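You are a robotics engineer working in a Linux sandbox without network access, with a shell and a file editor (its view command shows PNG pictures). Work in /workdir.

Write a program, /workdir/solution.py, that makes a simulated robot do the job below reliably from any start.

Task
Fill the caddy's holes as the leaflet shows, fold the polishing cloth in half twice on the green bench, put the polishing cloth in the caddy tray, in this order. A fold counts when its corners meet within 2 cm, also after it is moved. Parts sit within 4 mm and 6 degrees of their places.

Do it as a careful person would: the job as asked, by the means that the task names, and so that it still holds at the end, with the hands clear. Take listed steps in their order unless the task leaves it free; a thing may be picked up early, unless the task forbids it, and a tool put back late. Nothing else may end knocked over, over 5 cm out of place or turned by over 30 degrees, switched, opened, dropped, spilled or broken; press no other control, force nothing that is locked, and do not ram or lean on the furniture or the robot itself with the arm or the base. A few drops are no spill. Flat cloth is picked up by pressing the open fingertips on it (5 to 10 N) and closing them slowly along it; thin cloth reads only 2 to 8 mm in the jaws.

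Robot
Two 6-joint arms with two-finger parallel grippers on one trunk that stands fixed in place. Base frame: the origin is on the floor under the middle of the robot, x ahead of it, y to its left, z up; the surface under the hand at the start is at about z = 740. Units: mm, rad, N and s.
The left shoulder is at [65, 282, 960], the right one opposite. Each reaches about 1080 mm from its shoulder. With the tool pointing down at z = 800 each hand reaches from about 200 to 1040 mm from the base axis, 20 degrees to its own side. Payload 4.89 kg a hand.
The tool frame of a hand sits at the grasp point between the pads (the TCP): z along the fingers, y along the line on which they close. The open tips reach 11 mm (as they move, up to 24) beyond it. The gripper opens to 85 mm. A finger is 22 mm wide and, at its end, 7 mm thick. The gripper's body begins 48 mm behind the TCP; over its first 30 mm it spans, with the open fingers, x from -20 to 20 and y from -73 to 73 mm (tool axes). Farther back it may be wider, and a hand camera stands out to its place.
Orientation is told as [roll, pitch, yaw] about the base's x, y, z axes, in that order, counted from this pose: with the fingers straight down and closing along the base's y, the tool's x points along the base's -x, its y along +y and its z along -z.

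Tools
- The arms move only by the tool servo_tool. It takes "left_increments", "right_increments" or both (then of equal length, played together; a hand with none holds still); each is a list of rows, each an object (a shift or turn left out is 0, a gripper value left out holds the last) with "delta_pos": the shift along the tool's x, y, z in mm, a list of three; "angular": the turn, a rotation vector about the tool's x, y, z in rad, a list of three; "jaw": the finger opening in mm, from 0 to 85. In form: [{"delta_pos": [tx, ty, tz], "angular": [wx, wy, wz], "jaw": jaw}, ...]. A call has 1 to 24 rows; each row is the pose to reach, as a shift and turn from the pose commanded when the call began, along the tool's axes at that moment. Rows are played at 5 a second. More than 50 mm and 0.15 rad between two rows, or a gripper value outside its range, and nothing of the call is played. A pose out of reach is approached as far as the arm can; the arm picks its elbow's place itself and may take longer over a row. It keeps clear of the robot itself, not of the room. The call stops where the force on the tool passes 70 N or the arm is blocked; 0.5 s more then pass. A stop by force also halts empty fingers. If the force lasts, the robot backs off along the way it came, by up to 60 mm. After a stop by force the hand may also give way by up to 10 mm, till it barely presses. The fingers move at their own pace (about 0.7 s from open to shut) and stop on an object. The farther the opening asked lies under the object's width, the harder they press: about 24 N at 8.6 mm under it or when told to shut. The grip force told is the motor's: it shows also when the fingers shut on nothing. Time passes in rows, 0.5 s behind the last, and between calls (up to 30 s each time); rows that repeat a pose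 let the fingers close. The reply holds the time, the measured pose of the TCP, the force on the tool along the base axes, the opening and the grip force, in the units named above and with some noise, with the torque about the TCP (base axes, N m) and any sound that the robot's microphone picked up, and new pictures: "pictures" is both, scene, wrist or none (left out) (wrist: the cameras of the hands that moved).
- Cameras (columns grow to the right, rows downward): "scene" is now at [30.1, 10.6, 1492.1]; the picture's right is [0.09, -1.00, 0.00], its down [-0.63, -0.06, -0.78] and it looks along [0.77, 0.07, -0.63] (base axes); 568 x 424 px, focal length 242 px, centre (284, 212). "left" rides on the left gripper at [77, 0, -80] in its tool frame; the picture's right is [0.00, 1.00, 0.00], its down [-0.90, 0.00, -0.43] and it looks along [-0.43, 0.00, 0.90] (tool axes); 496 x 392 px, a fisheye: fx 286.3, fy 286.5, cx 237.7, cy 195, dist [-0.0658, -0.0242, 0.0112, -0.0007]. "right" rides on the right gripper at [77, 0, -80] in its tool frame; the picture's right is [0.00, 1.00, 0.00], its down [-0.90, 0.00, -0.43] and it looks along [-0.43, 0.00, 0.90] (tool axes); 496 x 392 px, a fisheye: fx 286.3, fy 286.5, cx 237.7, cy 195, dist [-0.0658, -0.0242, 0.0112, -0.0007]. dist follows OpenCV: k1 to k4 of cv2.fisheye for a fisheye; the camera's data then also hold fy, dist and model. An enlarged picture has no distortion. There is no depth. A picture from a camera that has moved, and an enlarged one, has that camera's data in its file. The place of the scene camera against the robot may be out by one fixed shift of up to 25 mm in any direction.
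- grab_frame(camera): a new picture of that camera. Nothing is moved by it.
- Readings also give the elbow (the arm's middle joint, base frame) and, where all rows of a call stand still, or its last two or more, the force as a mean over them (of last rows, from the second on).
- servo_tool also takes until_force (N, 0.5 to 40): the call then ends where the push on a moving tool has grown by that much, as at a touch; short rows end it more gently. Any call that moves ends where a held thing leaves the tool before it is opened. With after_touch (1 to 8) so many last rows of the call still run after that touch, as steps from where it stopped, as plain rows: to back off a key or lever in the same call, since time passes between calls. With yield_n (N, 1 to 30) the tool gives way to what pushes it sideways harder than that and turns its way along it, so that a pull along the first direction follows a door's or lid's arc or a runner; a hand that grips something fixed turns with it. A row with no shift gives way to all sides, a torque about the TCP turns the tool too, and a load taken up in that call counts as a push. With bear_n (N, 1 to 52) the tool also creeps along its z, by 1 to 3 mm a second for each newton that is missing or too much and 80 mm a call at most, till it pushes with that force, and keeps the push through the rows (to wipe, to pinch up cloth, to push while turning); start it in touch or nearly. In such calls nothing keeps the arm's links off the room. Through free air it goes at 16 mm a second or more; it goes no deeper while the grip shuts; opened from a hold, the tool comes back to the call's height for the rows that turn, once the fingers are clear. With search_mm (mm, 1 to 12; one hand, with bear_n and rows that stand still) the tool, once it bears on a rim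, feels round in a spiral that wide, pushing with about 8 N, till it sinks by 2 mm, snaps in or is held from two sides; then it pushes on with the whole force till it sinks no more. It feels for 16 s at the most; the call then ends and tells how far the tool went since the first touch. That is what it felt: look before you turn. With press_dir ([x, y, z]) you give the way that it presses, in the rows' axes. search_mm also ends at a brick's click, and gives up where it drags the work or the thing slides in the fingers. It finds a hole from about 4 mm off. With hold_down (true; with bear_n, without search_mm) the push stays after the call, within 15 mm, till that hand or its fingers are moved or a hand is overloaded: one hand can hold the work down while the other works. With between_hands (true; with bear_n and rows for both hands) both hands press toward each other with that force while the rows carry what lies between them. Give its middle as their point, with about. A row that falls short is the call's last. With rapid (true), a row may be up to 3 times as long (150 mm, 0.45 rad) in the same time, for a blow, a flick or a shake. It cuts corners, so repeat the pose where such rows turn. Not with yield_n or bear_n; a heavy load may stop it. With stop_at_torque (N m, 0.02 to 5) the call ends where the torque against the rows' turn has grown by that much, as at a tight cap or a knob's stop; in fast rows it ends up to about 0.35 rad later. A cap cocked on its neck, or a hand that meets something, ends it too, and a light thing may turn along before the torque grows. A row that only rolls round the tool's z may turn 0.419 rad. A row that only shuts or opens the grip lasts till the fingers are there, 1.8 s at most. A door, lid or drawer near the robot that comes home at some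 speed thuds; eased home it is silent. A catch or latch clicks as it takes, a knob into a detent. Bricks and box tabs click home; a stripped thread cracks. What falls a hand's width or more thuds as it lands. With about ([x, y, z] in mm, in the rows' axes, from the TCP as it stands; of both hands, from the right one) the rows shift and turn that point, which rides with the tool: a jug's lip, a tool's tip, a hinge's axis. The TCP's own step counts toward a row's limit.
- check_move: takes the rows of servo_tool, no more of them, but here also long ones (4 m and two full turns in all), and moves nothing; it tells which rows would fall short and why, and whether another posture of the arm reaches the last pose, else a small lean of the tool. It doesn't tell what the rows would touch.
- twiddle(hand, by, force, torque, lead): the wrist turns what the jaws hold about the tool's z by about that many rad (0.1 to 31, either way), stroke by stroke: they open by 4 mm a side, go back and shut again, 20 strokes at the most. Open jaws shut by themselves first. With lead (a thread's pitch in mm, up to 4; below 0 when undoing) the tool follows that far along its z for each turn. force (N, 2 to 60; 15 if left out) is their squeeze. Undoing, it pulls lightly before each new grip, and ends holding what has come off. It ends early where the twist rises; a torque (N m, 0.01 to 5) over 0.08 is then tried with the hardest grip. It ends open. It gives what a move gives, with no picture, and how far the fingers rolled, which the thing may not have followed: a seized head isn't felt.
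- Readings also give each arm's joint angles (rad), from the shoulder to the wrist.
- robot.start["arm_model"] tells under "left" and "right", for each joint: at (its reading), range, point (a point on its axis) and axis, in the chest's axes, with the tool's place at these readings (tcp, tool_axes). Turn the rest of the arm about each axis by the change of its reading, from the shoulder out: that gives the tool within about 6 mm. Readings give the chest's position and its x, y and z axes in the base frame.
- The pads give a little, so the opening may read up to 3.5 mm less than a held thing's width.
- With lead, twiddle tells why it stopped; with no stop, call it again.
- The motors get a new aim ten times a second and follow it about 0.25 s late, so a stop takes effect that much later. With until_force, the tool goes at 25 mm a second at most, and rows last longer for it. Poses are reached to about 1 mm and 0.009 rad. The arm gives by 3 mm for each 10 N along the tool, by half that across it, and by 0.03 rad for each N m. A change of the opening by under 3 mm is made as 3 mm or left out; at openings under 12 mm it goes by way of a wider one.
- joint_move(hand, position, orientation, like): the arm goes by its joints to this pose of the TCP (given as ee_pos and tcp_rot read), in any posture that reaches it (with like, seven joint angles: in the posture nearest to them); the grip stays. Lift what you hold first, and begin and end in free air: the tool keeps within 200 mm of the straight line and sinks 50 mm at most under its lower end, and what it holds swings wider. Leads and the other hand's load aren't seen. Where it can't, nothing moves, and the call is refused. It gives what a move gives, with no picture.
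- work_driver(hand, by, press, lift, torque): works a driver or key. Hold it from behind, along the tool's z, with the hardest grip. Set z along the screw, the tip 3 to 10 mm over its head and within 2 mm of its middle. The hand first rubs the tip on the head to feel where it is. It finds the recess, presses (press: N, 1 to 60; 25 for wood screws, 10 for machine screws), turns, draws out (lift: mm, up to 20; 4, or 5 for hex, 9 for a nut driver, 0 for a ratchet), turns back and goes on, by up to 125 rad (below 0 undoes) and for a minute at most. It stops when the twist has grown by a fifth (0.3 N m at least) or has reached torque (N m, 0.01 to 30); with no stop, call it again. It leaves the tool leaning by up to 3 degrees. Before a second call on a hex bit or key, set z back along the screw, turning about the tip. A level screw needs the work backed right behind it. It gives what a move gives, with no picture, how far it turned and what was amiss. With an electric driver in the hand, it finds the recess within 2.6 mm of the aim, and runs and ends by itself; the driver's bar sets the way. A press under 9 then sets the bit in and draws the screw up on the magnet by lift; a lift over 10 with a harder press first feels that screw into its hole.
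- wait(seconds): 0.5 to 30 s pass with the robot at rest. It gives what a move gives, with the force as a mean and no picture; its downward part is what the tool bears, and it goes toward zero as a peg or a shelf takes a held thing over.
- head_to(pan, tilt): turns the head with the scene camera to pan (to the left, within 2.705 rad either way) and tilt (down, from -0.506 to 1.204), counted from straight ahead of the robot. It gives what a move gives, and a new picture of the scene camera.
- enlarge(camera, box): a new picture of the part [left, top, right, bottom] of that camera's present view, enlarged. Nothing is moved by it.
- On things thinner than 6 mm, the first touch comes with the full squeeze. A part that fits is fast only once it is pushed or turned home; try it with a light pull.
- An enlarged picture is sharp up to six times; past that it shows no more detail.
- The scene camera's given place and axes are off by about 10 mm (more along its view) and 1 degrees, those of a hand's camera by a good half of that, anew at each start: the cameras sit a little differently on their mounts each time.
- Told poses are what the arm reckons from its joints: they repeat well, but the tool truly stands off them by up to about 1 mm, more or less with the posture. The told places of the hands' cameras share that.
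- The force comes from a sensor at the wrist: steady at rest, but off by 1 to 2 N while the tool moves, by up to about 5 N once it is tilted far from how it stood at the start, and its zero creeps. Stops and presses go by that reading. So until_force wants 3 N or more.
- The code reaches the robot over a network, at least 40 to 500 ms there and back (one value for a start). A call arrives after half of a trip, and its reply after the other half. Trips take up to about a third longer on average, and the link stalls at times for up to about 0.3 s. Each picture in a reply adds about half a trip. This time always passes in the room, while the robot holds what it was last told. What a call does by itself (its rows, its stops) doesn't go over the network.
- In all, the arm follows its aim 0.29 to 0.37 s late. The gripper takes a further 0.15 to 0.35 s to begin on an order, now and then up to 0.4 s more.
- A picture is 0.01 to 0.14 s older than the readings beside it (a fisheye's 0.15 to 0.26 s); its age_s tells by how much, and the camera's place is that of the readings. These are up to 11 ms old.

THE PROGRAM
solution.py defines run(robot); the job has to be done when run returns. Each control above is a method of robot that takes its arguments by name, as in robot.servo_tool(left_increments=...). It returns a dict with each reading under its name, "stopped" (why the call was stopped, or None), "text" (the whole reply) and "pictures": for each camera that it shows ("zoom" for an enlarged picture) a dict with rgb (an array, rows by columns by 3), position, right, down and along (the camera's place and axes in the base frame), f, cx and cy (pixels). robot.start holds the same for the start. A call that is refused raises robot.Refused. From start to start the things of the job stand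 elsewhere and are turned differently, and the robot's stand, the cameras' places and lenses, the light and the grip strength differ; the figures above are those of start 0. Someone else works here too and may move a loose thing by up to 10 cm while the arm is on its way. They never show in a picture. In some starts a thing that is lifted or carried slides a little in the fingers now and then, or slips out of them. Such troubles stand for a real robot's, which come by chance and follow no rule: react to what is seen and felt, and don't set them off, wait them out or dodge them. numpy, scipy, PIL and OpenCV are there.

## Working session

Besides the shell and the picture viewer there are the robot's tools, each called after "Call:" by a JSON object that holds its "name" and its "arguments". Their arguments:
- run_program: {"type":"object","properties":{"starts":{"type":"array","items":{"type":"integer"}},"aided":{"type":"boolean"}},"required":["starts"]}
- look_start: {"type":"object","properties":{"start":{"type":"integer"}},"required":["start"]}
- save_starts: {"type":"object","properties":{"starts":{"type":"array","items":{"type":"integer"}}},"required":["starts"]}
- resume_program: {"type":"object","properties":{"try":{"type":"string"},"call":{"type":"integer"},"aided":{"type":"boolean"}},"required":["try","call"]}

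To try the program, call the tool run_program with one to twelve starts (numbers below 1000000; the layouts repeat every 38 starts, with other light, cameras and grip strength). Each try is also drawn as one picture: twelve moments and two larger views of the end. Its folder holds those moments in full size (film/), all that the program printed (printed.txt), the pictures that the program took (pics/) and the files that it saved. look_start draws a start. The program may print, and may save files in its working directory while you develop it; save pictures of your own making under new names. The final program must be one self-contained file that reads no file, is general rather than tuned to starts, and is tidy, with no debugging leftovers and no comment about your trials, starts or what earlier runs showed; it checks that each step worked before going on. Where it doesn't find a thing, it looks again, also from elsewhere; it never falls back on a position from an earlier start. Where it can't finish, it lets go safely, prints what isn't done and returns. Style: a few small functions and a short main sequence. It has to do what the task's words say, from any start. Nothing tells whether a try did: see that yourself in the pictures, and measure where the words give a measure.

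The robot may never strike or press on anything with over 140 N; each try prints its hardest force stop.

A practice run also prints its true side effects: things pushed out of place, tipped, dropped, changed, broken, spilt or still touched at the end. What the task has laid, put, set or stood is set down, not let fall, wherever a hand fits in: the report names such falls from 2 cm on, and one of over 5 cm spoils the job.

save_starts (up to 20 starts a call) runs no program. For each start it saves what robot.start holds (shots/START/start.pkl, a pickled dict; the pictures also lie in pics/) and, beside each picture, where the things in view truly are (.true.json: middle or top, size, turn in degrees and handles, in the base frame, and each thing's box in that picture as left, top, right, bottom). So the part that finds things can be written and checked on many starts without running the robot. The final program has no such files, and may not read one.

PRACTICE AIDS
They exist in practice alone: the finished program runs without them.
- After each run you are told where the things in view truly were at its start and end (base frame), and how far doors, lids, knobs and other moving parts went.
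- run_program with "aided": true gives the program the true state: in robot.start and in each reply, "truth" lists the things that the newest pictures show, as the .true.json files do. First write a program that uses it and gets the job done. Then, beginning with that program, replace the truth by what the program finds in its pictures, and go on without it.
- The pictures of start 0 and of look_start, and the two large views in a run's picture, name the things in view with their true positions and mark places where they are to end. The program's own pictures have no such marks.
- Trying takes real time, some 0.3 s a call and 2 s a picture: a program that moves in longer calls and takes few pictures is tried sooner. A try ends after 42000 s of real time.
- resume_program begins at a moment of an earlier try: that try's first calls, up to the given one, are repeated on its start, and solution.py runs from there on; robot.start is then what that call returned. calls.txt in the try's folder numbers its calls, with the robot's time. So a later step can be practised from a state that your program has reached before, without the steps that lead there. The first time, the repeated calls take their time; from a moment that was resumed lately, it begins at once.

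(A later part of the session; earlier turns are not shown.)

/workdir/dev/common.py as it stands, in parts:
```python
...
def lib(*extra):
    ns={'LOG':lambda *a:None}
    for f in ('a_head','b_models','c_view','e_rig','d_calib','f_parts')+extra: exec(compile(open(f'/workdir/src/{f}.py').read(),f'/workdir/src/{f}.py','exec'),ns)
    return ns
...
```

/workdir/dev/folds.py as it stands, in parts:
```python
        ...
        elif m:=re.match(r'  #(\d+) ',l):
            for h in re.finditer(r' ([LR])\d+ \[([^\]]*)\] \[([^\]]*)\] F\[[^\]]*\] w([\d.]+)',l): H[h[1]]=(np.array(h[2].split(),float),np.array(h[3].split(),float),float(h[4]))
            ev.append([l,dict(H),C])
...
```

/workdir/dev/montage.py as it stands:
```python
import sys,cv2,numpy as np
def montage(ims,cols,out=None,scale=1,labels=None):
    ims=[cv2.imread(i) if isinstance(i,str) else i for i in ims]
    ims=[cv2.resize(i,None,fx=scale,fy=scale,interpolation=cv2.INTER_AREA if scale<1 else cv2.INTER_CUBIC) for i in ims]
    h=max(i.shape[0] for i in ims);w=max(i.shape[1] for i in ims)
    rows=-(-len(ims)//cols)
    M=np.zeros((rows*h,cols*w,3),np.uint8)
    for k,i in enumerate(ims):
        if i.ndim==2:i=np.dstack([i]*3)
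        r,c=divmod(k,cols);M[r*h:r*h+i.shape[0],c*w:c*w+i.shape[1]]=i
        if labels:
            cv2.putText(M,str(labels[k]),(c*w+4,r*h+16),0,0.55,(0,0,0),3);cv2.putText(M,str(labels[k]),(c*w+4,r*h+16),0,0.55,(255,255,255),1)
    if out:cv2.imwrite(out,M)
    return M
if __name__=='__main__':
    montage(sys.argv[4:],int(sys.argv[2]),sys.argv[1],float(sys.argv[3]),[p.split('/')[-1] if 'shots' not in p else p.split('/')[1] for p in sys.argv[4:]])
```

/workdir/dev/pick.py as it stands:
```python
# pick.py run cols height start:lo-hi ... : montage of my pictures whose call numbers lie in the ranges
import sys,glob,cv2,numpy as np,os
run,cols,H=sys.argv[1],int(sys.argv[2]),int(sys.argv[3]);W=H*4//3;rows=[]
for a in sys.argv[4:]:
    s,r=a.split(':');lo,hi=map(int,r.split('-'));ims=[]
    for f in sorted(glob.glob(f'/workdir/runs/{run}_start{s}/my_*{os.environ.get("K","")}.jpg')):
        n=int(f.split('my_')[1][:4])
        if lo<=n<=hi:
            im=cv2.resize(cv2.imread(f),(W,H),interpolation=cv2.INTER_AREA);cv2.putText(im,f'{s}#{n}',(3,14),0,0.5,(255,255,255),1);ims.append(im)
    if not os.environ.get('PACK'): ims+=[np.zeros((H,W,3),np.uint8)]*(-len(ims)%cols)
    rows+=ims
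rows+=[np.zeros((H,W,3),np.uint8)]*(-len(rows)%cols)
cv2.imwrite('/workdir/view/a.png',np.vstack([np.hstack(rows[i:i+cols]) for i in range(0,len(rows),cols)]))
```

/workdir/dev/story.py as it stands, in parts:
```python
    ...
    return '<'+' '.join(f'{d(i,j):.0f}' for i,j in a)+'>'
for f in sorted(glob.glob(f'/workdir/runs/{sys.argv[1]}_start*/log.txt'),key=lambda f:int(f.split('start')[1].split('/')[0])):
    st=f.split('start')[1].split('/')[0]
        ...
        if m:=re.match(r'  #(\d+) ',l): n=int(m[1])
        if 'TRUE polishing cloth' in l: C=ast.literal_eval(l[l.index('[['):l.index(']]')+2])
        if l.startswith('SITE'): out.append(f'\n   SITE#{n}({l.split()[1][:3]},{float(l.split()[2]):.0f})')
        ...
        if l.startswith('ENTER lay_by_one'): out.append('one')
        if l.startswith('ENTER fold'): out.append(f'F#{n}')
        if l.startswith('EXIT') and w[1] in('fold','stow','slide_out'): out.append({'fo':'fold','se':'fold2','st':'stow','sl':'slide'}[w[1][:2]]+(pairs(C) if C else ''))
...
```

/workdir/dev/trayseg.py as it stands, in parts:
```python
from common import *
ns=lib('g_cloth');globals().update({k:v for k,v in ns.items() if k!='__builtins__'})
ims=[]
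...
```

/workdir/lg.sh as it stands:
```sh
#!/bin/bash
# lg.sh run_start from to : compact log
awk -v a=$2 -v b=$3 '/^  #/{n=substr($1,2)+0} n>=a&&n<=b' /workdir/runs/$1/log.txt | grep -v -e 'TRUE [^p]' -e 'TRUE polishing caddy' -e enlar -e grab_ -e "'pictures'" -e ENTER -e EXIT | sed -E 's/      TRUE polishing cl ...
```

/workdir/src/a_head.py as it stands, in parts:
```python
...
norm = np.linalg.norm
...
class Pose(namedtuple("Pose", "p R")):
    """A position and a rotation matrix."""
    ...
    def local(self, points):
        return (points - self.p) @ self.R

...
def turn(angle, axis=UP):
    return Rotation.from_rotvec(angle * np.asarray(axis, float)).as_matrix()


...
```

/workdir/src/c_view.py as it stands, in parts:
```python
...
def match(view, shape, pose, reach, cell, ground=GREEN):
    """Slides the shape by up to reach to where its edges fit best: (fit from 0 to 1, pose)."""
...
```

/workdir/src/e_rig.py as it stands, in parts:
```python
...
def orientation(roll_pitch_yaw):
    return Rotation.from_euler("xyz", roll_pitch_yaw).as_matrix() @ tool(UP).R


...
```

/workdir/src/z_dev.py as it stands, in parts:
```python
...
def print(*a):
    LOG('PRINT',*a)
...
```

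Call:
{"name": "run_program", "arguments": {"starts": [1,4,22,24,8,10,20,21,25,27], "aided": true}}

```text
start 1: the program ran to its end; ended at 708 s after 304 calls; force stops 0; side effects: none; picture: runs/082_start1/film.png
truly, at the start (base frame, mm): polishing caddy middle [732.0, -385.0, 754.0], turned -54.0 degrees; shellac bottle middle [827.0, -121.0, 798.0], turned 151.0 degrees; oil dropper middle [768.0, 4.0, 791.0], turned 133.0 degrees; beeswax jar middle [903.0, 161.0, 767.0], turned -93.0 degrees; cork block middle [791.0, 176.0, 762.0], turned 156.0 degrees; polishing cloth middle [660.0, 210.0, 758.0], its own corners [[662.0, 303.0, 741.0], [723.0, 209.0, 743.0], [606.0, 122.0, 741.0], [660.0, 145.0, 785.0]], 19% lying open; green bench top [878.0, -20.0, 740.0], turned -90.0 degrees; caddy tray top [700.0, -408.0, 746.0], turned -54.0 degrees
truly, at the end (base frame, mm): polishing caddy middle [730.0, -385.0, 754.0], turned -54.0 degrees; shellac bottle middle [773.0, -257.0, 804.0], turned 142.0 degrees; oil dropper middle [801.0, -297.0, 797.0], turned 79.0 degrees; beeswax jar middle [832.0, -342.0, 773.0], turned -132.0 degrees; cork block middle [868.0, -389.0, 768.0], turned 125.0 degrees; polishing cloth middle [697.0, -409.0, 749.0], its own corners [[717.0, -316.0, 747.0], [699.0, -340.0, 750.0], [717.0, -313.0, 756.0], [710.0, -312.0, 751.0]], 27% lying open; green bench top [878.0, -20.0, 740.0], turned -90.0 degrees; caddy tray top [699.0, -408.0, 746.0], turned -54.0 degrees
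real 1600

start 4: the program ran to its end; ended at 1067 s after 458 calls; force stops 0; side effects: none; picture: runs/082_start4/film.png
truly, at the start (base frame, mm): polishing caddy middle [757.0, -415.0, 754.0], turned 34.0 degrees; shellac bottle middle [810.0, -44.0, 798.0], turned 24.0 degrees; oil dropper middle [928.0, -30.0, 791.0], turned 136.0 degrees; beeswax jar middle [866.0, 222.0, 767.0], turned -143.0 degrees; cork block middle [815.0, 43.0, 762.0], turned -20.0 degrees; polishing cloth middle [634.0, 184.0, 758.0], its own corners [[593.0, 288.0, 741.0], [673.0, 198.0, 740.0], [579.0, 105.0, 741.0], [643.0, 103.0, 771.0]], 19% lying open; green bench top [878.0, -20.0, 740.0], turned -90.0 degrees; caddy tray top [779.0, -448.0, 746.0], turned 34.0 degrees
truly, at the end (base frame, mm): polishing caddy middle [757.0, -415.0, 754.0], turned 34.0 degrees; shellac bottle middle [632.0, -369.0, 804.0], turned -2.0 degrees; oil dropper middle [671.0, -343.0, 797.0], turned -67.0 degrees; beeswax jar middle [718.0, -310.0, 773.0], turned 158.0 degrees; cork block middle [765.0, -279.0, 768.0], turned 34.0 degrees; polishing cloth middle [779.0, -450.0, 750.0], its own corners [[682.0, -425.0, 747.0], [685.0, -433.0, 751.0], [683.0, -424.0, 748.0], [686.0, -426.0, 755.0]], 27% lying open; green bench top [878.0, -20.0, 740.0], turned -90.0 degrees; caddy tray top [779.0, -448.0, 746.0], turned 34.0 degrees
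real 2546

start 22: the program ran to its end; ended at 565 s after 258 calls; force stops 0; side effects: none; picture: runs/082_start22/film.png
truly, at the start (base frame, mm): polishing caddy middle [786.0, -357.0, 754.0], turned -43.0 degrees; shellac bottle middle [729.0, -122.0, 798.0], turned -142.0 degrees; oil dropper middle [790.0, 190.0, 791.0], turned -135.0 degrees; beeswax jar middle [923.0, -101.0, 767.0], turned -3.0 degrees; cork block middle [732.0, 317.0, 762.0], turned -10.0 degrees; polishing cloth middle [617.0, 166.0, 757.0], its own corners [[575.0, 263.0, 741.0], [660.0, 207.0, 741.0], [585.0, 37.0, 741.0], [644.0, 93.0, 757.0]], 21% lying open; green bench top [878.0, -20.0, 740.0], turned -90.0 degrees; caddy tray top [759.0, -385.0, 746.0], turned -43.0 degrees
truly, at the end (base frame, mm): polishing caddy middle [786.0, -357.0, 754.0], turned -43.0 degrees; shellac bottle middle [804.0, -224.0, 804.0], turned -155.0 degrees; oil dropper middle [838.0, -256.0, 797.0], turned -89.0 degrees; beeswax jar middle [877.0, -293.0, 773.0], turned -31.0 degrees; cork block middle [922.0, -335.0, 768.0], turned -43.0 degrees; polishing cloth middle [760.0, -389.0, 750.0], its own corners [[761.0, -290.0, 752.0], [759.0, -293.0, 757.0], [763.0, -292.0, 750.0], [755.0, -296.0, 750.0]], 26% lying open; green bench top [878.0, -20.0, 740.0], turned -90.0 degrees; caddy tray top [759.0, -385.0, 746.0], turned -43.0 degrees
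real 1220

start 24: the program ran to its end; ended at 769 s after 313 calls; force stops 0; side effects: none; picture: runs/082_start24/film.png
truly, at the start (base frame, mm): polishing caddy middle [776.0, -320.0, 754.0], turned 6.0 degrees; shellac bottle middle [719.0, 57.0, 798.0], turned -32.0 degrees; oil dropper middle [853.0, -58.0, 791.0], turned 131.0 degrees; beeswax jar middle [824.0, 192.0, 767.0], turned -131.0 degrees; cork block middle [892.0, 455.0, 762.0], turned 45.0 degrees; polishing cloth middle [679.0, 256.0, 760.0], its own corners [[693.0, 352.0, 741.0], [738.0, 277.0, 741.0], [598.0, 171.0, 742.0], [614.0, 180.0, 750.0]], 22% lying open; green bench top [878.0, -20.0, 740.0], turned -90.0 degrees; caddy tray top [780.0, -359.0, 746.0], turned 6.0 degrees
truly, at the end (base frame, mm): polishing caddy middle [774.0, -317.0, 754.0], turned 6.0 degrees; shellac bottle middle [683.0, -216.0, 804.0], turned -57.0 degrees; oil dropper middle [731.0, -211.0, 797.0], turned 125.0 degrees; beeswax jar middle [785.0, -205.0, 773.0], turned -97.0 degrees; cork block middle [845.0, -199.0, 768.0], turned 6.0 degrees; polishing cloth middle [776.0, -359.0, 749.0], its own corners [[701.0, -300.0, 754.0], [699.0, -299.0, 753.0], [700.0, -295.0, 750.0], [709.0, -290.0, 747.0]], 27% lying open; green bench top [878.0, -20.0, 740.0], turned -90.0 degrees; caddy tray top [778.0, -356.0, 746.0], turned 6.0 degrees
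real 1576

start 8: the program ran to its end; ended at 797 s after 364 calls; force stops 0; side effects: none; picture: runs/082_start8/film.png
truly, at the start (base frame, mm): polishing caddy middle [760.0, -347.0, 754.0], turned -49.0 degrees; shellac bottle middle [858.0, -40.0, 798.0], turned -110.0 degrees; oil dropper middle [781.0, 127.0, 791.0], turned -106.0 degrees; beeswax jar middle [984.0, 183.0, 767.0], turned 77.0 degrees; cork block middle [806.0, 207.0, 762.0], turned 166.0 degrees; polishing cloth middle [636.0, 135.0, 758.0], its own corners [[593.0, 227.0, 741.0], [682.0, 177.0, 741.0], [608.0, 34.0, 741.0], [636.0, 56.0, 757.0]], 18% lying open; green bench top [878.0, -20.0, 740.0], turned -90.0 degrees; caddy tray top [730.0, -372.0, 746.0], turned -49.0 degrees
truly, at the end (base frame, mm): polishing caddy middle [760.0, -347.0, 754.0], turned -49.0 degrees; shellac bottle middle [791.0, -216.0, 804.0], turned -114.0 degrees; oil dropper middle [821.0, -252.0, 797.0], turned 57.0 degrees; beeswax jar middle [857.0, -295.0, 773.0], turned 26.0 degrees; cork block middle [897.0, -339.0, 768.0], turned 130.0 degrees; polishing cloth middle [732.0, -372.0, 749.0], its own corners [[742.0, -272.0, 748.0], [740.0, -278.0, 753.0], [735.0, -276.0, 749.0], [738.0, -277.0, 749.0]], 26% lying open; green bench top [878.0, -20.0, 740.0], turned -90.0 degrees; caddy tray top [731.0, -372.0, 746.0], turned -49.0 degrees
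real 1517

start 10: the program ran to its end; ended at 1155 s after 460 calls; force stops 0; side effects: none; picture: runs/082_start10/film.png
truly, at the start (base frame, mm): polishing caddy middle [743.0, -98.0, 754.0], turned 136.0 degrees; shellac bottle middle [869.0, 162.0, 798.0], turned -70.0 degrees; oil dropper middle [849.0, 419.0, 791.0], turned 77.0 degrees; beeswax jar middle [802.0, 243.0, 767.0], turned -69.0 degrees; cork block middle [954.0, 270.0, 762.0], turned -70.0 degrees; polishing cloth middle [639.0, 262.0, 756.0], its own corners [[622.0, 374.0, 741.0], [683.0, 271.0, 741.0], [604.0, 145.0, 741.0], [646.0, 177.0, 767.0]], 22% lying open; green bench top [878.0, 30.0, 740.0], turned -90.0 degrees; caddy tray top [770.0, -70.0, 746.0], turned 136.0 degrees
truly, at the end (base frame, mm): polishing caddy middle [743.0, -98.0, 754.0], turned 136.0 degrees; shellac bottle middle [725.0, -232.0, 804.0], turned -87.0 degrees; oil dropper middle [690.0, -199.0, 797.0], turned 33.0 degrees; beeswax jar middle [650.0, -160.0, 773.0], turned -98.0 degrees; cork block middle [608.0, -118.0, 768.0], turned -44.0 degrees; polishing cloth middle [649.0, 316.0, 742.0], its own corners [[753.0, 184.0, 768.0], [741.0, 442.0, 747.0], [505.0, 464.0, 734.0], [518.0, 173.0, 724.0]], 86% lying open; green bench top [878.0, 30.0, 740.0], turned -90.0 degrees; caddy tray top [770.0, -70.0, 746.0], turned 136.0 degrees
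real 2665

start 20: the program ran to its end; ended at 644 s after 239 calls; force stops 0; side effects: pk cloth is still touched; picture: runs/082_start20/film.png
truly, at the start (base frame, mm): polishing caddy middle [799.0, -206.0, 754.0], turned 52.0 degrees; shellac bottle middle [908.0, 217.0, 798.0], turned -162.0 degrees; oil dropper middle [1005.0, 275.0, 791.0], turned 15.0 degrees; beeswax jar middle [920.0, 126.0, 767.0], turned -31.0 degrees; cork block middle [813.0, 424.0, 762.0], turned 0.0 degrees; polishing cloth middle [670.0, 174.0, 755.0], its own corners [[632.0, 269.0, 741.0], [715.0, 208.0, 742.0], [642.0, 58.0, 741.0], [657.0, 91.0, 755.0]], 22% lying open; green bench top [928.0, -20.0, 740.0], turned -90.0 degrees; caddy tray top [830.0, -230.0, 746.0], turned 52.0 degrees
truly, at the end (base frame, mm): polishing caddy middle [800.0, -206.0, 754.0], turned 52.0 degrees; shellac bottle middle [665.0, -203.0, 804.0], turned 156.0 degrees; oil dropper middle [695.0, -163.0, 797.0], turned -118.0 degrees; beeswax jar middle [729.0, -121.0, 773.0], turned -9.0 degrees; cork block middle [765.0, -73.0, 768.0], turned 52.0 degrees; polishing cloth middle [836.0, 288.0, 753.0], its own corners [[737.0, 357.0, 741.0], [818.0, 391.0, 743.0], [799.0, 244.0, 741.0], [861.0, 200.0, 740.0]], 36% lying open; green bench top [928.0, -20.0, 740.0], turned -90.0 degrees; caddy tray top [830.0, -230.0, 746.0], turned 52.0 degrees
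CRASH np.inf
           ~~~~~~~~~~~~^^^
IndexError: list index out of range

real 1660

start 21: the program ran to its end; ended at 342 s after 122 calls; force stops 0; side effects: none; picture: runs/082_start21/film.png
truly, at the start (base frame, mm): polishing caddy middle [769.0, -308.0, 754.0], turned -95.0 degrees; shellac bottle middle [805.0, 68.0, 798.0], turned -69.0 degrees; oil dropper middle [849.0, 181.0, 791.0], turned -175.0 degrees; beeswax jar middle [917.0, -8.0, 767.0], turned 75.0 degrees; cork block middle [824.0, 323.0, 762.0], turned 154.0 degrees; polishing cloth middle [681.0, 205.0, 758.0], its own corners [[645.0, 290.0, 741.0], [729.0, 226.0, 741.0], [635.0, 100.0, 745.0], [657.0, 126.0, 741.0]], 20% lying open; green bench top [928.0, -70.0, 740.0], turned -90.0 degrees; caddy tray top [730.0, -304.0, 746.0], turned -95.0 degrees
truly, at the end (base frame, mm): polishing caddy middle [769.0, -310.0, 754.0], turned -95.0 degrees; shellac bottle middle [884.0, -239.0, 804.0], turned -89.0 degrees; oil dropper middle [881.0, -288.0, 797.0], turned -143.0 degrees; beeswax jar middle [879.0, -346.0, 782.0], turned 90.0 degrees; cork block middle [824.0, 323.0, 762.0], turned 154.0 degrees; polishing cloth middle [681.0, 205.0, 758.0], its own corners [[645.0, 290.0, 741.0], [729.0, 226.0, 741.0], [635.0, 100.0, 745.0], [657.0, 126.0, 741.0]], 20% lying open; green bench top [928.0, -70.0, 740.0], turned -90.0 degrees; caddy tray top [730.0, -306.0, 746.0], turned -95.0 degrees
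real 413

start 25: the program ran to its end; ended at 679 s after 281 calls; force stops 0; side effects: none; picture: runs/082_start25/film.png
truly, at the start (base frame, mm): polishing caddy middle [846.0, -262.0, 754.0], turned 3.0 degrees; shellac bottle middle [834.0, 170.0, 798.0], turned 147.0 degrees; oil dropper middle [942.0, 80.0, 791.0], turned -180.0 degrees; beeswax jar middle [841.0, 250.0, 767.0], turned -89.0 degrees; cork block middle [913.0, 230.0, 762.0], turned -160.0 degrees; polishing cloth middle [674.0, 175.0, 756.0], its own corners [[641.0, 272.0, 741.0], [719.0, 194.0, 741.0], [641.0, 63.0, 741.0], [658.0, 84.0, 770.0]], 20% lying open; green bench top [928.0, -70.0, 740.0], turned -90.0 degrees; caddy tray top [849.0, -301.0, 746.0], turned 3.0 degrees
truly, at the end (base frame, mm): polishing caddy middle [846.0, -262.0, 754.0], turned 3.0 degrees; shellac bottle middle [762.0, -157.0, 804.0], turned 146.0 degrees; oil dropper middle [809.0, -156.0, 797.0], turned 153.0 degrees; beeswax jar middle [863.0, -153.0, 773.0], turned -85.0 degrees; cork block middle [923.0, -148.0, 768.0], turned -177.0 degrees; polishing cloth middle [844.0, -301.0, 749.0], its own corners [[774.0, -234.0, 747.0], [771.0, -240.0, 752.0], [770.0, -237.0, 754.0], [777.0, -238.0, 753.0]], 26% lying open; green bench top [928.0, -70.0, 740.0], turned -90.0 degrees; caddy tray top [849.0, -301.0, 746.0], turned 3.0 degrees
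real 1356

start 27: the program ran to its end; ended at 1279 s after 489 calls; force stops 0; side effects: none; picture: runs/082_start27/film.png
truly, at the start (base frame, mm): polishing caddy middle [785.0, -327.0, 754.0], turned 10.0 degrees; shellac bottle middle [728.0, 64.0, 798.0], turned 169.0 degrees; oil dropper middle [668.0, -40.0, 791.0], turned -109.0 degrees; beeswax jar middle [869.0, 187.0, 767.0], turned -126.0 degrees; cork block middle [750.0, 271.0, 762.0], turned 16.0 degrees; polishing cloth middle [639.0, 134.0, 759.0], its own corners [[593.0, 234.0, 741.0], [691.0, 150.0, 742.0], [609.0, 23.0, 741.0], [601.0, 55.0, 741.0]], 19% lying open; green bench top [878.0, -20.0, 740.0], turned -90.0 degrees; caddy tray top [792.0, -365.0, 746.0], turned 10.0 degrees
truly, at the end (base frame, mm): polishing caddy middle [762.0, -315.0, 754.0], turned 12.0 degrees; shellac bottle middle [662.0, -227.0, 804.0], turned 151.0 degrees; oil dropper middle [708.0, -216.0, 797.0], turned -111.0 degrees; beeswax jar middle [763.0, -203.0, 773.0], turned -151.0 degrees; cork block middle [820.0, -191.0, 768.0], turned 12.0 degrees; polishing cloth middle [769.0, -357.0, 749.0], its own corners [[686.0, -301.0, 752.0], [687.0, -304.0, 753.0], [692.0, -304.0, 760.0], [690.0, -299.0, 748.0]], 26% lying open; green bench top [878.0, -20.0, 740.0], turned -90.0 degrees; caddy tray top [770.0, -353.0, 746.0], turned 12.0 degrees
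real 2743
```

```bash
cd /workdir; python3 dev/story.py 082
```

```text
1: 
   SITE#118(528,-90) s.18 l0 one s.53 r? s.47 r1 sp254 s.6 l3 s.36 r2 sp254 s.81 n(291,30,7) F#201 n(292,16,0) n(291,9,0) n(289,1,1) fold<12 25> s.51 s.51 slide<12 24> F#240 n(143,0,2) n(144,0,20) n(146,25,6) fold<31> s.26 s.26 slide<33> stow<33> s.24 STOWED#303:80.
4: [#52 the beeswax jar is not where it was] 
   SITE#113(528,-90) s.18 l0 one s.37 r? s.37 r3 sp255 s.5 l?w3 sp254 s.32 r0 sp254 s.31 l3 sp254 s.85 n(292,12,31) F#208 n(290,0,23) n(278,2,0) n(273,25,2) [#233 the cloth's edge does not lie flat] 
   SITE#243(528,-90) s.99 n(294,2,9) F#245 n(293,3,0) n(288,0,17) n(288,4,14) fold<10 17> s.51 ob(.52,1.04,.95) [#277 the cloth does not lie neatly folded] 
   SITE#283(528,-90) s.52 l1 one s.49 r? s.56 r3 sp254 s.77 n(283,8,9) L1 R2w3 s.85 n(290,0,4) F#355 n(291,17,0) n(279,13,3) n(280,2,0) fold<27 8> s.5 s.5 slide<25 8> F#394 n(144,4,2) n(142,16,25) n(143,0,9) fold<12> s.26 s.26 slide<21> stow<10> s.24 STOWED#457:84.
8: (thud#40) [#40 stopped in row 4 (right hand): the held th] [#51 the hand met something on its way down to ] [#62 the hand met something on its way down to ] [#73 the hand met something on its way down to ] [#117 the beeswax jar is not where it was] 
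   SITE#193(527,-85) s.16 l0 one s.37 r? s.44 r1 sp255 s.71 L3 R2 s.98 n(292,6,3) F#261 n(294,0,0) n(285,1,37) n(285,0,7) fold<4 9> s.5 s.5 slide<4 7> F#300 n(149,0,0) n(147,1,12) n(145,1,3) fold<7> s.26 s.26 slide<9> stow<8> s.24 STOWED#363:78.
10: 
   SITE#87(528,136) s.2 l2 one s.44 r? s.49 r1 s.82 n(291,22,13) F#134 n(290,9,0) (reach#143) (reach#144) (reach#147) [#147 REFUSED servo_tool row 1 steps farther tha] [#147 the robot refused: row 1 steps farther tha] 
   SITE#153(519,136) s.93 l2w43 l2 one s.39 r? s.44 r1 s.74 L3 R0 s.93 n(293,2,3) F#220 n(294,0,0) (reach#230) (reach#231) (reach#234) [#234 REFUSED servo_tool row 1 steps farther tha] [#234 the robot refused: row 1 steps farther tha] 
   SITE#240(524,136) s.9 l0w3 one s.43 r2w37 r2 s.36 l3 sp254 s.9 n(287,27,2) F#293 n(288,0,0) (reach#303) (reach#304) (reach#307) [#307 REFUSED servo_tool row 1 steps farther tha] [#307 the robot refused: row 1 steps farther tha] 
   SITE#313(519,136) s.93 l2w33 l2 one s.42 r?w3 s.37 r1 sp254 s.36 l2 s.48 r? s.41 r3 sp255 s.73 L1x L1 R0 s.85 n(292,0,0) F#439 n(293,0,0) (reach#448) (reach#449) (reach#452) [#452 REFUSED servo_tool row 1 steps farther tha] [#452 the robot refused: row 1 steps farther tha] [#455 Not done: the cloth does not lie folded in]
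20: 
   SITE#86(577,22) s.2 l0 one s.31 r? s.51 r1 sp254 s.59 l2w29 l2 s.79 r? s.5 l1 sp255 s.51 one s.48 r3 r3 s.44 l0 sp254 s.4 one s.19 s.19 s.2 l?w5 one [#239 CRASH Traceback (most recent call last):]
21: [#121 Not done: not found: beeswax jar]
22: 
   SITE#102(528,-90) s.19 l2 one s.43 r? s.67 L3 R0 s.98 n(291,26,28) F#155 n(293,0,13) n(286,1,26) n(290,2,0) fold<5 11> s.51 s.5 slide<5 10> F#194 n(144,12,2) n(140,0,24) n(142,0,7) fold<9> s.25 s.25 slide<10> stow<9> s.24 STOWED#257:84.
24: [#39 stopped in row 6 (right hand): the held th] (thud#91) [#91 stopped in row 9 (left hand): the held thi] 
   SITE#152(526,-85) s.2 l2 one s.33 r? s.4 r1 r1 s.8 n(297,3,20) F#210 n(295,0,3) n(287,4,0) n(290,0,0) fold<9 6> s.5 s.5 slide<7 6> F#249 n(139,0,21) n(141,9,14) n(139,25,2) fold<19> s.27 s.26 slide<22> stow<15> s.25 STOWED#312:83.
25: [#70 the beeswax jar is not in the jaws] 
   SITE#131(578,-26) s.19 l0 one s.38 r2 s.42 l1 s.88 n(289,40,28) F#177 n(288,13,22) n(288,0,0) n(289,0,0) fold<10 2> s.5 s.5 slide<10 4> F#217 n(140,0,0) n(142,35,23) n(141,15,2) fold<6> s.26 s.25 slide<7> stow<9> s.24 STOWED#280:78.
27: [#141 the cork block is not in the jaws] 
   SITE#183(527,-90) s.18 l0 one s.43 r? s.44 r1 r1 sp254 s.67 l3x l3 s.4 r2x r0 sp253 s.36 l3 sp255 s.4 r1 s.28 l3 s.4 r2 sp255 s.81 n(286,20,27) F#342 n(288,0,7) n(263,0,0) [#364 the cloth's edge does not lie flat] 
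   SITE#374(526,-90) s.98 n(287,0,0) F#386 n(294,0,0) n(290,20,12) n(291,0,0) fold<13 19> s.51 s.51 slide<12 17> F#425 n(144,0,1) n(145,0,12) n(142,19,3) fold<14> s.26 s.26 slide<23> stow<13> s.25 STOWED#488:84.
```

```bash
cd /workdir && grep FOLDED runs/082_start*/log.txt | sed 's/runs.082_start//; s/.log.txt:FOLDED//; s/, /,/g'; PACK=1 K='[stc]' python3 dev/pick.py 082 7 200 1:200-229 4:353-383 27:385-414
```

```text
1 297.0 [[-2,143,16],[15,-142,3],[-9,-145,5],[-2,148,5]]
1 148.5 [[-1,73,1],[8,44,7],[-5,73,8],[-9,66,3]]
22 297.0 [[-1,-146,1],[-2,-143,12],[2,149,1],[-2,146,1]]
22 148.5 [[-1,71,11],[-3,68,15],[3,70,8],[1,66,9]]
24 297.0 [[3,-144,5],[-3,-146,3],[-1,149,4],[-1,145,12]]
24 148.5 [[-2,67,14],[-3,68,9],[-1,73,5],[8,77,1]]
25 297.0 [[-6,143,10],[-2,147,1],[-6,-146,2],[-6,-144,3]]
25 148.5 [[-2,72,2],[-4,68,5],[-6,72,6],[0,69,7]]
27 297.0 [[1,146,1],[0,-146,1],[6,-141,18],[0,142,13]]
27 148.5 [[-2,75,5],[-2,72,5],[1,68,15],[3,74,2]]
4 297.0 [[15,-145,2],[-2,-146,4],[-2,147,5],[-6,141,13]]
4 297.0 [[3,142,28],[-1,142,1],[-4,-142,1],[-2,-143,9]]
4 148.5 [[-1,72,1],[-2,63,6],[0,72,3],[0,69,13]]
8 297.0 [[-3,147,1],[-2,-145,9],[0,-143,1],[-2,143,1]]
8 148.5 [[-1,74,2],[-2,71,8],[-5,69,3],[-2,70,3]]
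```

View /workdir/view/a.png

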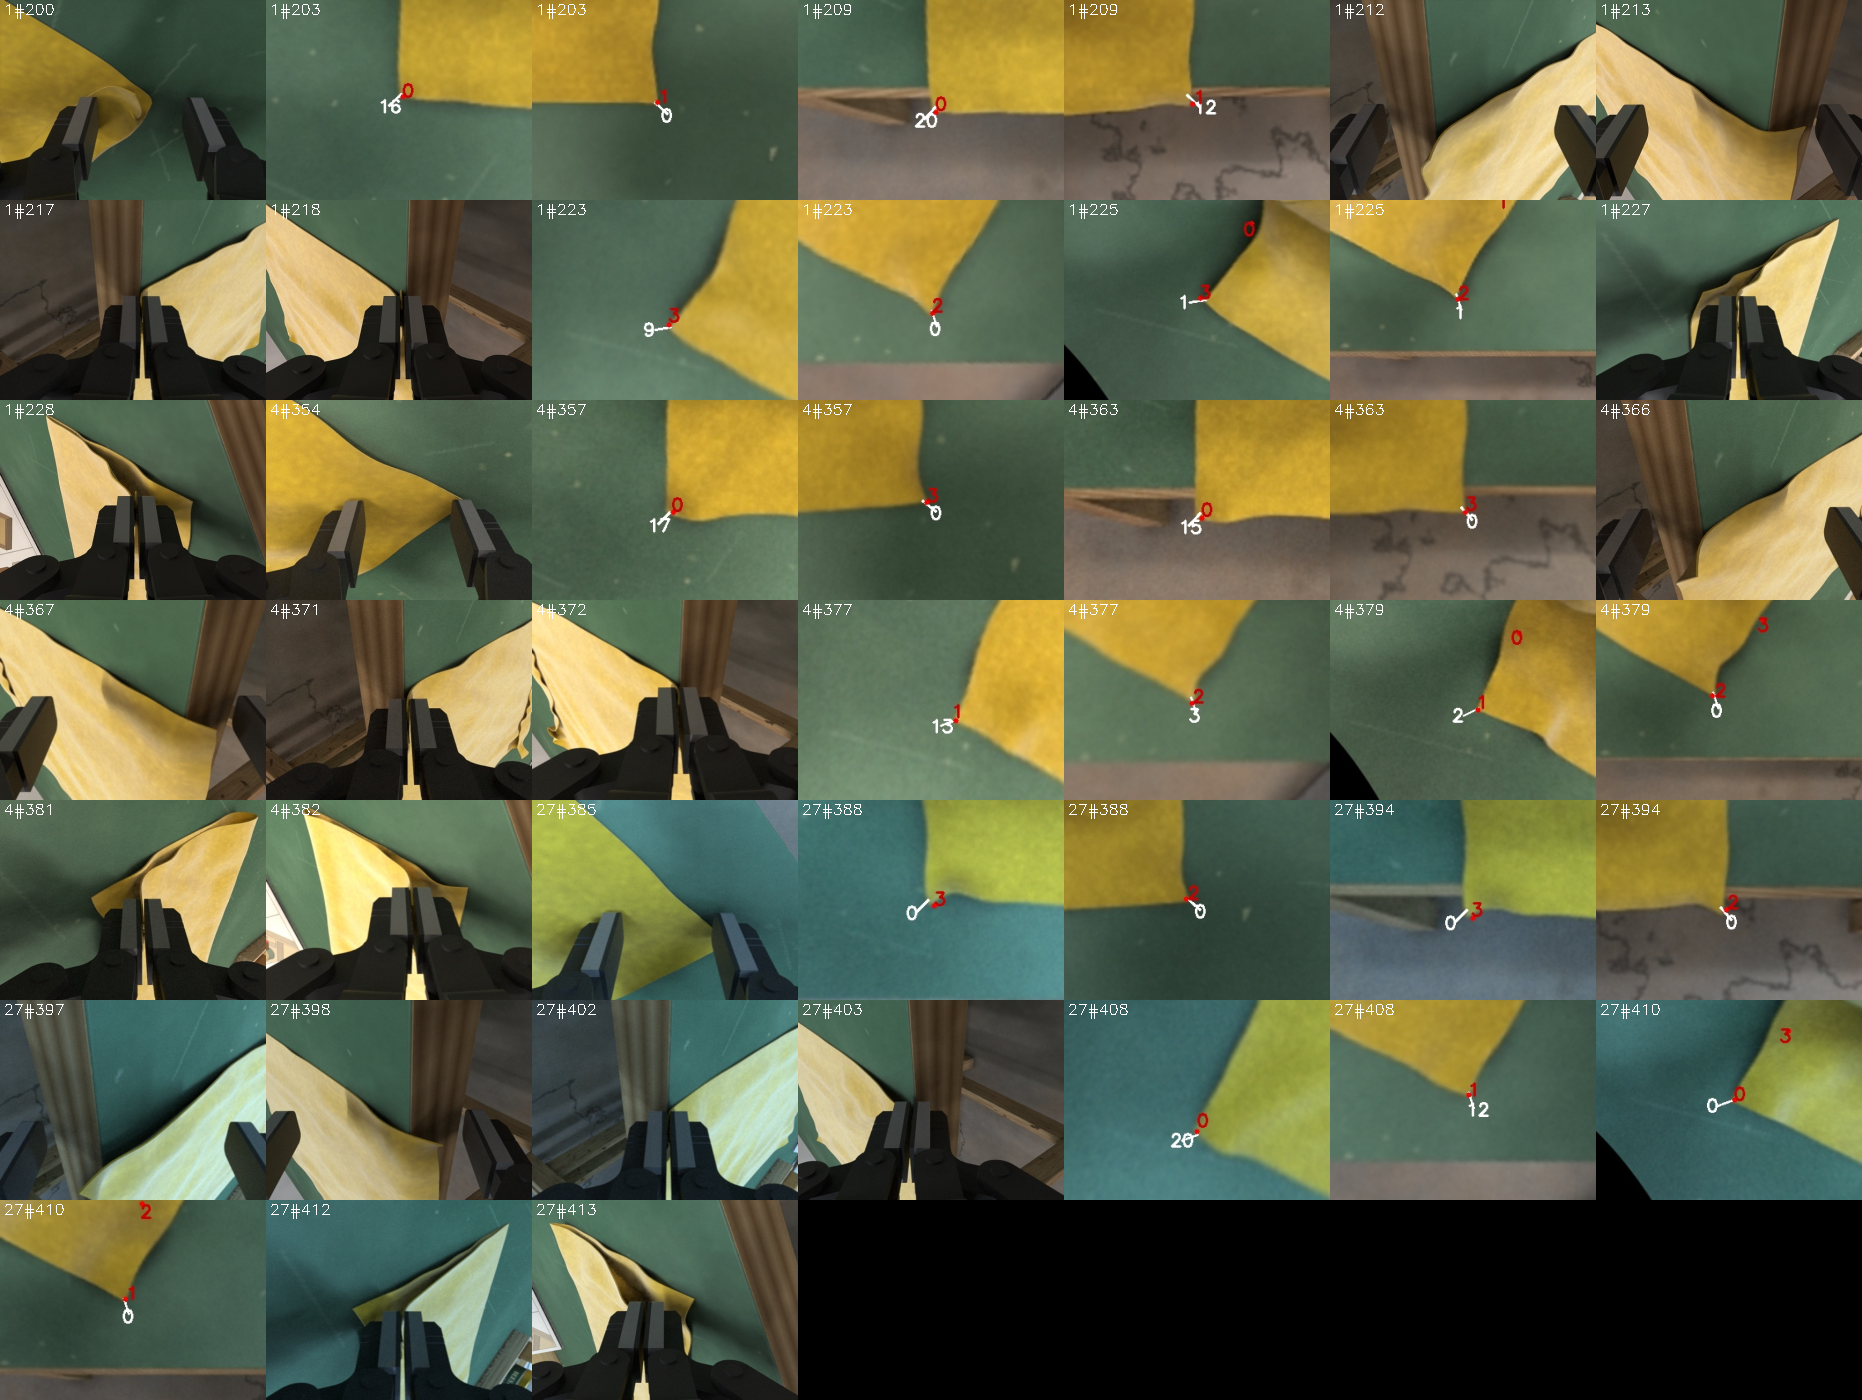

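```bash
cd /workdir && cat > dev/land.py <<'E'
# for every fold: held corners in the tool frame after the clamp / before release, and corner offsets (held - free) in the fold frame at the stages of release
from common import *
import ast
ns=lib('g_cloth');globals().update({k:v for k,v in ns.items() if k!='__builtins__'})
np.set_printoptions(precision=0,formatter={'float':lambda x:f'{x:.0f}'})
for f in sorted(glob.glob(f'/workdir/runs/{sys.argv[1]}_start*/log.txt')):
    ev=[];on=False;C=None;P={}
    for l in open(f):
        if l.startswith('ENTER fold'): ev=[];on=True
        if m:=re.match(r'  #(\d+) ',l):
            for h,p,r,w in re.findall(r' ([LR])\d+ \[([^\]]*)\] \[([^\]]*)\] F\[[^\]]*\] w([\d.]+)',l):
                P[h]=(Pose(np.array(p.split(),float),orientation(np.radians(np.array(r.split(),float)))),float(w))
            ev.append([int(m[1]),dict(P),C])
        if 'TRUE polishing cloth' in l:
            C=np.array(ast.literal_eval(l[l.index('[['):l.index(']]')+2]),float)
            if ev: ev[-1][2]=C
        if l.startswith('FOLDED'):
            held=[e for e in ev if e[1]['L'][1]<8 and e[1]['R'][1]<8];a,b=held[0],held[-1];R=turn(-np.pi/6)
            for h in 'LR':
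                d=norm(a[2]-a[1][h][0].p,axis=1);ks=[k for k in range(4) if d[k]<45]
                free=[k for k in range(4) if norm(a[2][k]-a[1][h][0].p)>100 and norm(b[2][k]-b[1][h][0].p)<70]
                for k in ks:
                    j=free[0];o=b[2][j]*(1,1,0)+(0,0,740)
                    print(f.split('start')[1][:-8],f'#{a[0]}',l.split()[1][:3],h,k,'w',a[1][h][1],'in',a[1][h][0].local(a[2][k]),b[1][h][0].local(b[2][k]),'held',*[(e[2][k]-o)@R for e in (b,ev[-2],ev[-1])],'free',(ev[-1][2][j]-o)@R)
E
python3 dev/land.py 082
```

```text
1 #215 297 L 0 w 1.6 in [9 0 14] [9 -0 13] held [3 -4 23] [3 -6 25] [-2 -5 16] free [-1 0 5]
1 #215 297 R 1 w 1.6 in [9 -0 31] [9 -1 31] held [25 4 14] [24 2 3] [24 2 3] free [-1 -0 5]
1 #254 148 L 1 w 2.6 in [-20 -0 19] [-20 0 19] held [14 -32 25] [12 -32 17] [8 -29 7] free [0 0 1]
1 #254 148 L 2 w 2.6 in [8 -0 4] [9 0 5] held [7 -2 31] [8 -4 32] [-4 -0 8] free [0 0 1]
22 #169 297 L 2 w 2.0 in [10 0 18] [11 1 18] held [10 0 23] [4 -0 21] [3 4 1] free [-0 1 1]
22 #169 297 R 1 w 1.6 in [6 -0 8] [6 -0 9] held [1 4 27] [6 4 22] [-1 3 12] free [0 0 1]
22 #208 148 L 0 w 2.0 in [6 1 3] [7 0 3] held [-1 0 32] [-4 -2 27] [-5 3 11] free [-1 2 8]
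22 #208 148 L 1 w 2.0 in [3 0 1] [3 1 1] held [-3 -3 34] [-1 -8 36] [-7 -0 15] free [-1 2 8]
24 #224 297 L 3 w 1.6 in [7 1 10] [6 1 10] held [4 -6 26] [4 -5 22] [-0 -4 12] free [0 0 4]
24 #224 297 R 0 w 5.9 in [7 3 14] [7 3 14] held [6 4 20] [4 3 18] [5 3 5] free [-0 1 3]
24 #263 148 L 0 w 2.0 in [4 0 -3] [4 0 -3] held [2 -8 36] [5 -7 31] [-1 -6 14] free [0 -1 5]
24 #263 148 L 1 w 2.0 in [8 0 5] [8 -0 4] held [8 -4 31] [7 -6 28] [-1 -5 9] free [0 -1 5]
25 #192 297 L 0 w 1.8 in [8 0 12] [9 0 10] held [3 -3 25] [-1 -4 21] [-4 -3 10] free [0 0 1]
25 #192 297 R 3 w 1.8 in [5 0 7] [5 -0 6] held [2 6 28] [2 7 21] [-1 3 3] free [-0 1 2]
25 #231 148 L 2 w 2.1 in [8 -0 2] [8 -1 3] held [5 -3 31] [5 -3 28] [-4 -0 6] free [0 0 2]
25 #231 148 L 3 w 2.1 in [8 0 4] [7 0 4] held [7 -4 31] [8 -4 26] [1 -3 7] free [0 0 2]
27 #400 297 L 3 w 1.7 in [0 0 10] [1 1 10] held [2 -7 26] [2 -3 17] [-1 -3 13] free [0 1 1]
27 #400 297 R 2 w 1.7 in [-4 -0 13] [-4 -0 13] held [2 14 24] [9 8 22] [6 6 18] free [0 0 1]
27 #439 148 L 1 w 1.9 in [7 0 3] [8 -0 3] held [6 -4 32] [4 -3 26] [-1 -2 5] free [-0 1 5]
27 #439 148 L 2 w 1.9 in [3 1 4] [1 0 4] held [6 -10 32] [12 -8 31] [1 -6 15] free [-0 1 5]
4 #259 297 L 3 w 1.6 in [4 0 7] [4 0 7] held [0 -7 28] [0 -7 22] [-4 -6 13] free [0 0 5]
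4 #259 297 R 0 w 1.6 in [10 -0 31] [8 1 32] held [17 4 12] [13 4 4] [16 1 2] free [-1 -0 4]
4 #369 297 L 0 w 1.9 in [6 -1 7] [6 -0 7] held [-1 0 29] [8 1 30] [3 2 28] free [-0 2 1]
4 #369 297 R 3 w 1.6 in [9 0 9] [8 -0 9] held [4 -0 27] [5 2 19] [2 -1 9] free [0 0 1]
4 #408 148 L 2 w 2.4 in [7 -0 6] [7 -0 7] held [10 -1 29] [6 -1 24] [2 1 3] free [1 0 1]
4 #408 148 L 3 w 2.4 in [4 0 2] [4 0 3] held [7 -4 32] [10 -6 32] [2 -2 13] free [1 0 1]
8 #275 297 L 0 w 1.5 in [6 -0 11] [6 0 9] held [2 0 27] [0 1 21] [-2 4 1] free [-1 0 1]
8 #275 297 R 1 w 1.5 in [7 -0 8] [7 0 8] held [-1 2 26] [-1 3 22] [-3 -1 9] free [-0 1 1]
8 #314 148 L 1 w 2.0 in [3 -0 3] [4 -0 5] held [5 -6 31] [4 -8 29] [-2 -3 8] free [0 0 2]
8 #314 148 L 2 w 2.0 in [2 -0 4] [3 -0 5] held [4 -8 31] [1 -9 27] [-4 -5 3] free [0 0 2]
```

```bash
cd /workdir && ./lg.sh 082_start1 203 216 | cut -c1-170 | grep -v "^CLOSE"; ./lg.sh 082_start4 247 260 | cut -c1-170 | grep -v "^CLOSE"; PACK=1 K='[t]' python3 dev/pick.py 082 4 340 1:213-213 1:218-218 4:257-257 4:262-262 24:221-222 24:226-227
```

```text
FREE [  2.7 147   2. ] [  -1.6 -144    2. ]
NEAT 291 16 0.0
  #204 L5 [672 162 784] a-1 w60 R5 [660 -24 784] a-1 w60 
  #205 L9 [671 162 760] a-2 F[-0.5 -0.4 0.3] w60 R9 [660 -24 760] a-1 F[0.0 -0.6 0.9] w60 {'until_force': 4} stopped in row 9 (right hand): touch
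   T 619,217,749 | 602,-74,741 | 894,-72,752 | 845,195,754
  #206 L8 [672 162 759] a-2 F[-1.3 0.4 6.0] w60 R8 [660 -24 760] a-1 F[-0.6 -1.1 4.7] w60 {'bear_n': 5}
   T 619,217,749 | 602,-74,741 | 894,-73,752 | 845,195,754
  #207 L15 [571 188 760] a2 F[0.9 -0.9 3.8] w60 R15 [571 2.4 760] a2 F[1.5 -0.2 6.1] w60 {'bear_n': 5}
   T 515,239,749 | 519,-50,733 | 803,-48,751 | 799,241,743
  #208 L4 [569 188 867] a2 w60 R4 [569 2.1 867] a2 w60 
   T 515,238,749 | 519,-49,729 | 803,-48,751 | 798,241,743
JUT 528 528 529
  #210 L24 [526 296 749] [ 49  -4 -95] w70 R24 [525 -106 749] [-52  -4  96] w70 
  #211 L11 [535 232 749] [ 49  -5 -96] w70 R11 [534 -42 749] [-52  -4  95] w70 
  #214 L10 [534 231 780] [ 49  -4 -95] w70 R10 [531 -42 780] [-52  -4  95] w70 
   T 521,237,756 | 521,-49,748 | 803,-48,751 | 798,241,743
  #215 L10 [505 232 758] [ 49  -4 -95] w1.6 R10 [505 -42 759] [-52  -4  96] w1.6 
   T 517,240,749 | 530,-47,740 | 797,-55,751 | 799,239,747
  #216 L3 [505 232 758] [ 49  -4 -95] w1.6 R3 [505 -42 759] [-52  -4  96] w1.6 
FREE [  3.  147   2. ] [  -1.2 -145    2. ]
NEAT 293 2.8 0.0
  #248 L5 [635 138 784] a1 w60 R5 [639 -47 784] a1 w60 
  #249 L9 [635 138 760] a1 F[-0.1 -0.2 1.8] w60 R9 [639 -48 760] a1 F[0.2 -0.8 0.0] w60 {'until_force': 4} stopped in row 9 (left hand): touch
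  #250 L8 [635 138 760] a1 F[-0.8 0.2 5.1] w60 R8 [640 -47 759] a1 F[-0.7 -0.8 4.3] w60 {'bear_n': 5}
  #251 L13 [570 187 759] a-1 F[0.7 -1.6 5.4] w60 R13 [571 1.4 759] a-1 F[1.1 -0.9 5.3] w60 {'bear_n': 5}
   T 519,-51,734 | 809,-44,741 | 803,249,746 | 513,239,757
  #252 L4 [570 188 868] a-1 w60 R4 [569 1.2 867] a-1 w60 
   T 518,-50,734 | 808,-44,741 | 803,249,746 | 513,239,756
JUT 528 528 529
  #254 L24 [527 297 749] [ 49  -5 -95] w70 R24 [524 -107 749] [-52  -4  95] w70 
  #255 L11 [535 233 749] [ 49  -5 -95] w70 R11 [534 -43 749] [-52  -4  96] w70 
  #258 L10 [534 232 779] [ 49  -4 -95] w70 R10 [532 -43 780] [-52  -4  95] w70 
   T 519,-52,748 | 808,-44,741 | 803,249,746 | 517,236,763
  #259 L10 [506 232 758] [ 49  -5 -95] w1.6 R10 [504 -43 759] [-52  -4  96] w1.6 
   T 530,-49,740 | 800,-47,741 | 802,247,745 | 512,236,754
  #260 L3 [506 233 758] [ 49  -5 -95] w1.6 R3 [504 -43 759] [-52  -4  96] w1.6 
   T 530,-49,740 | 800,-48,741 | 802,247,745 | 512,236,754
```

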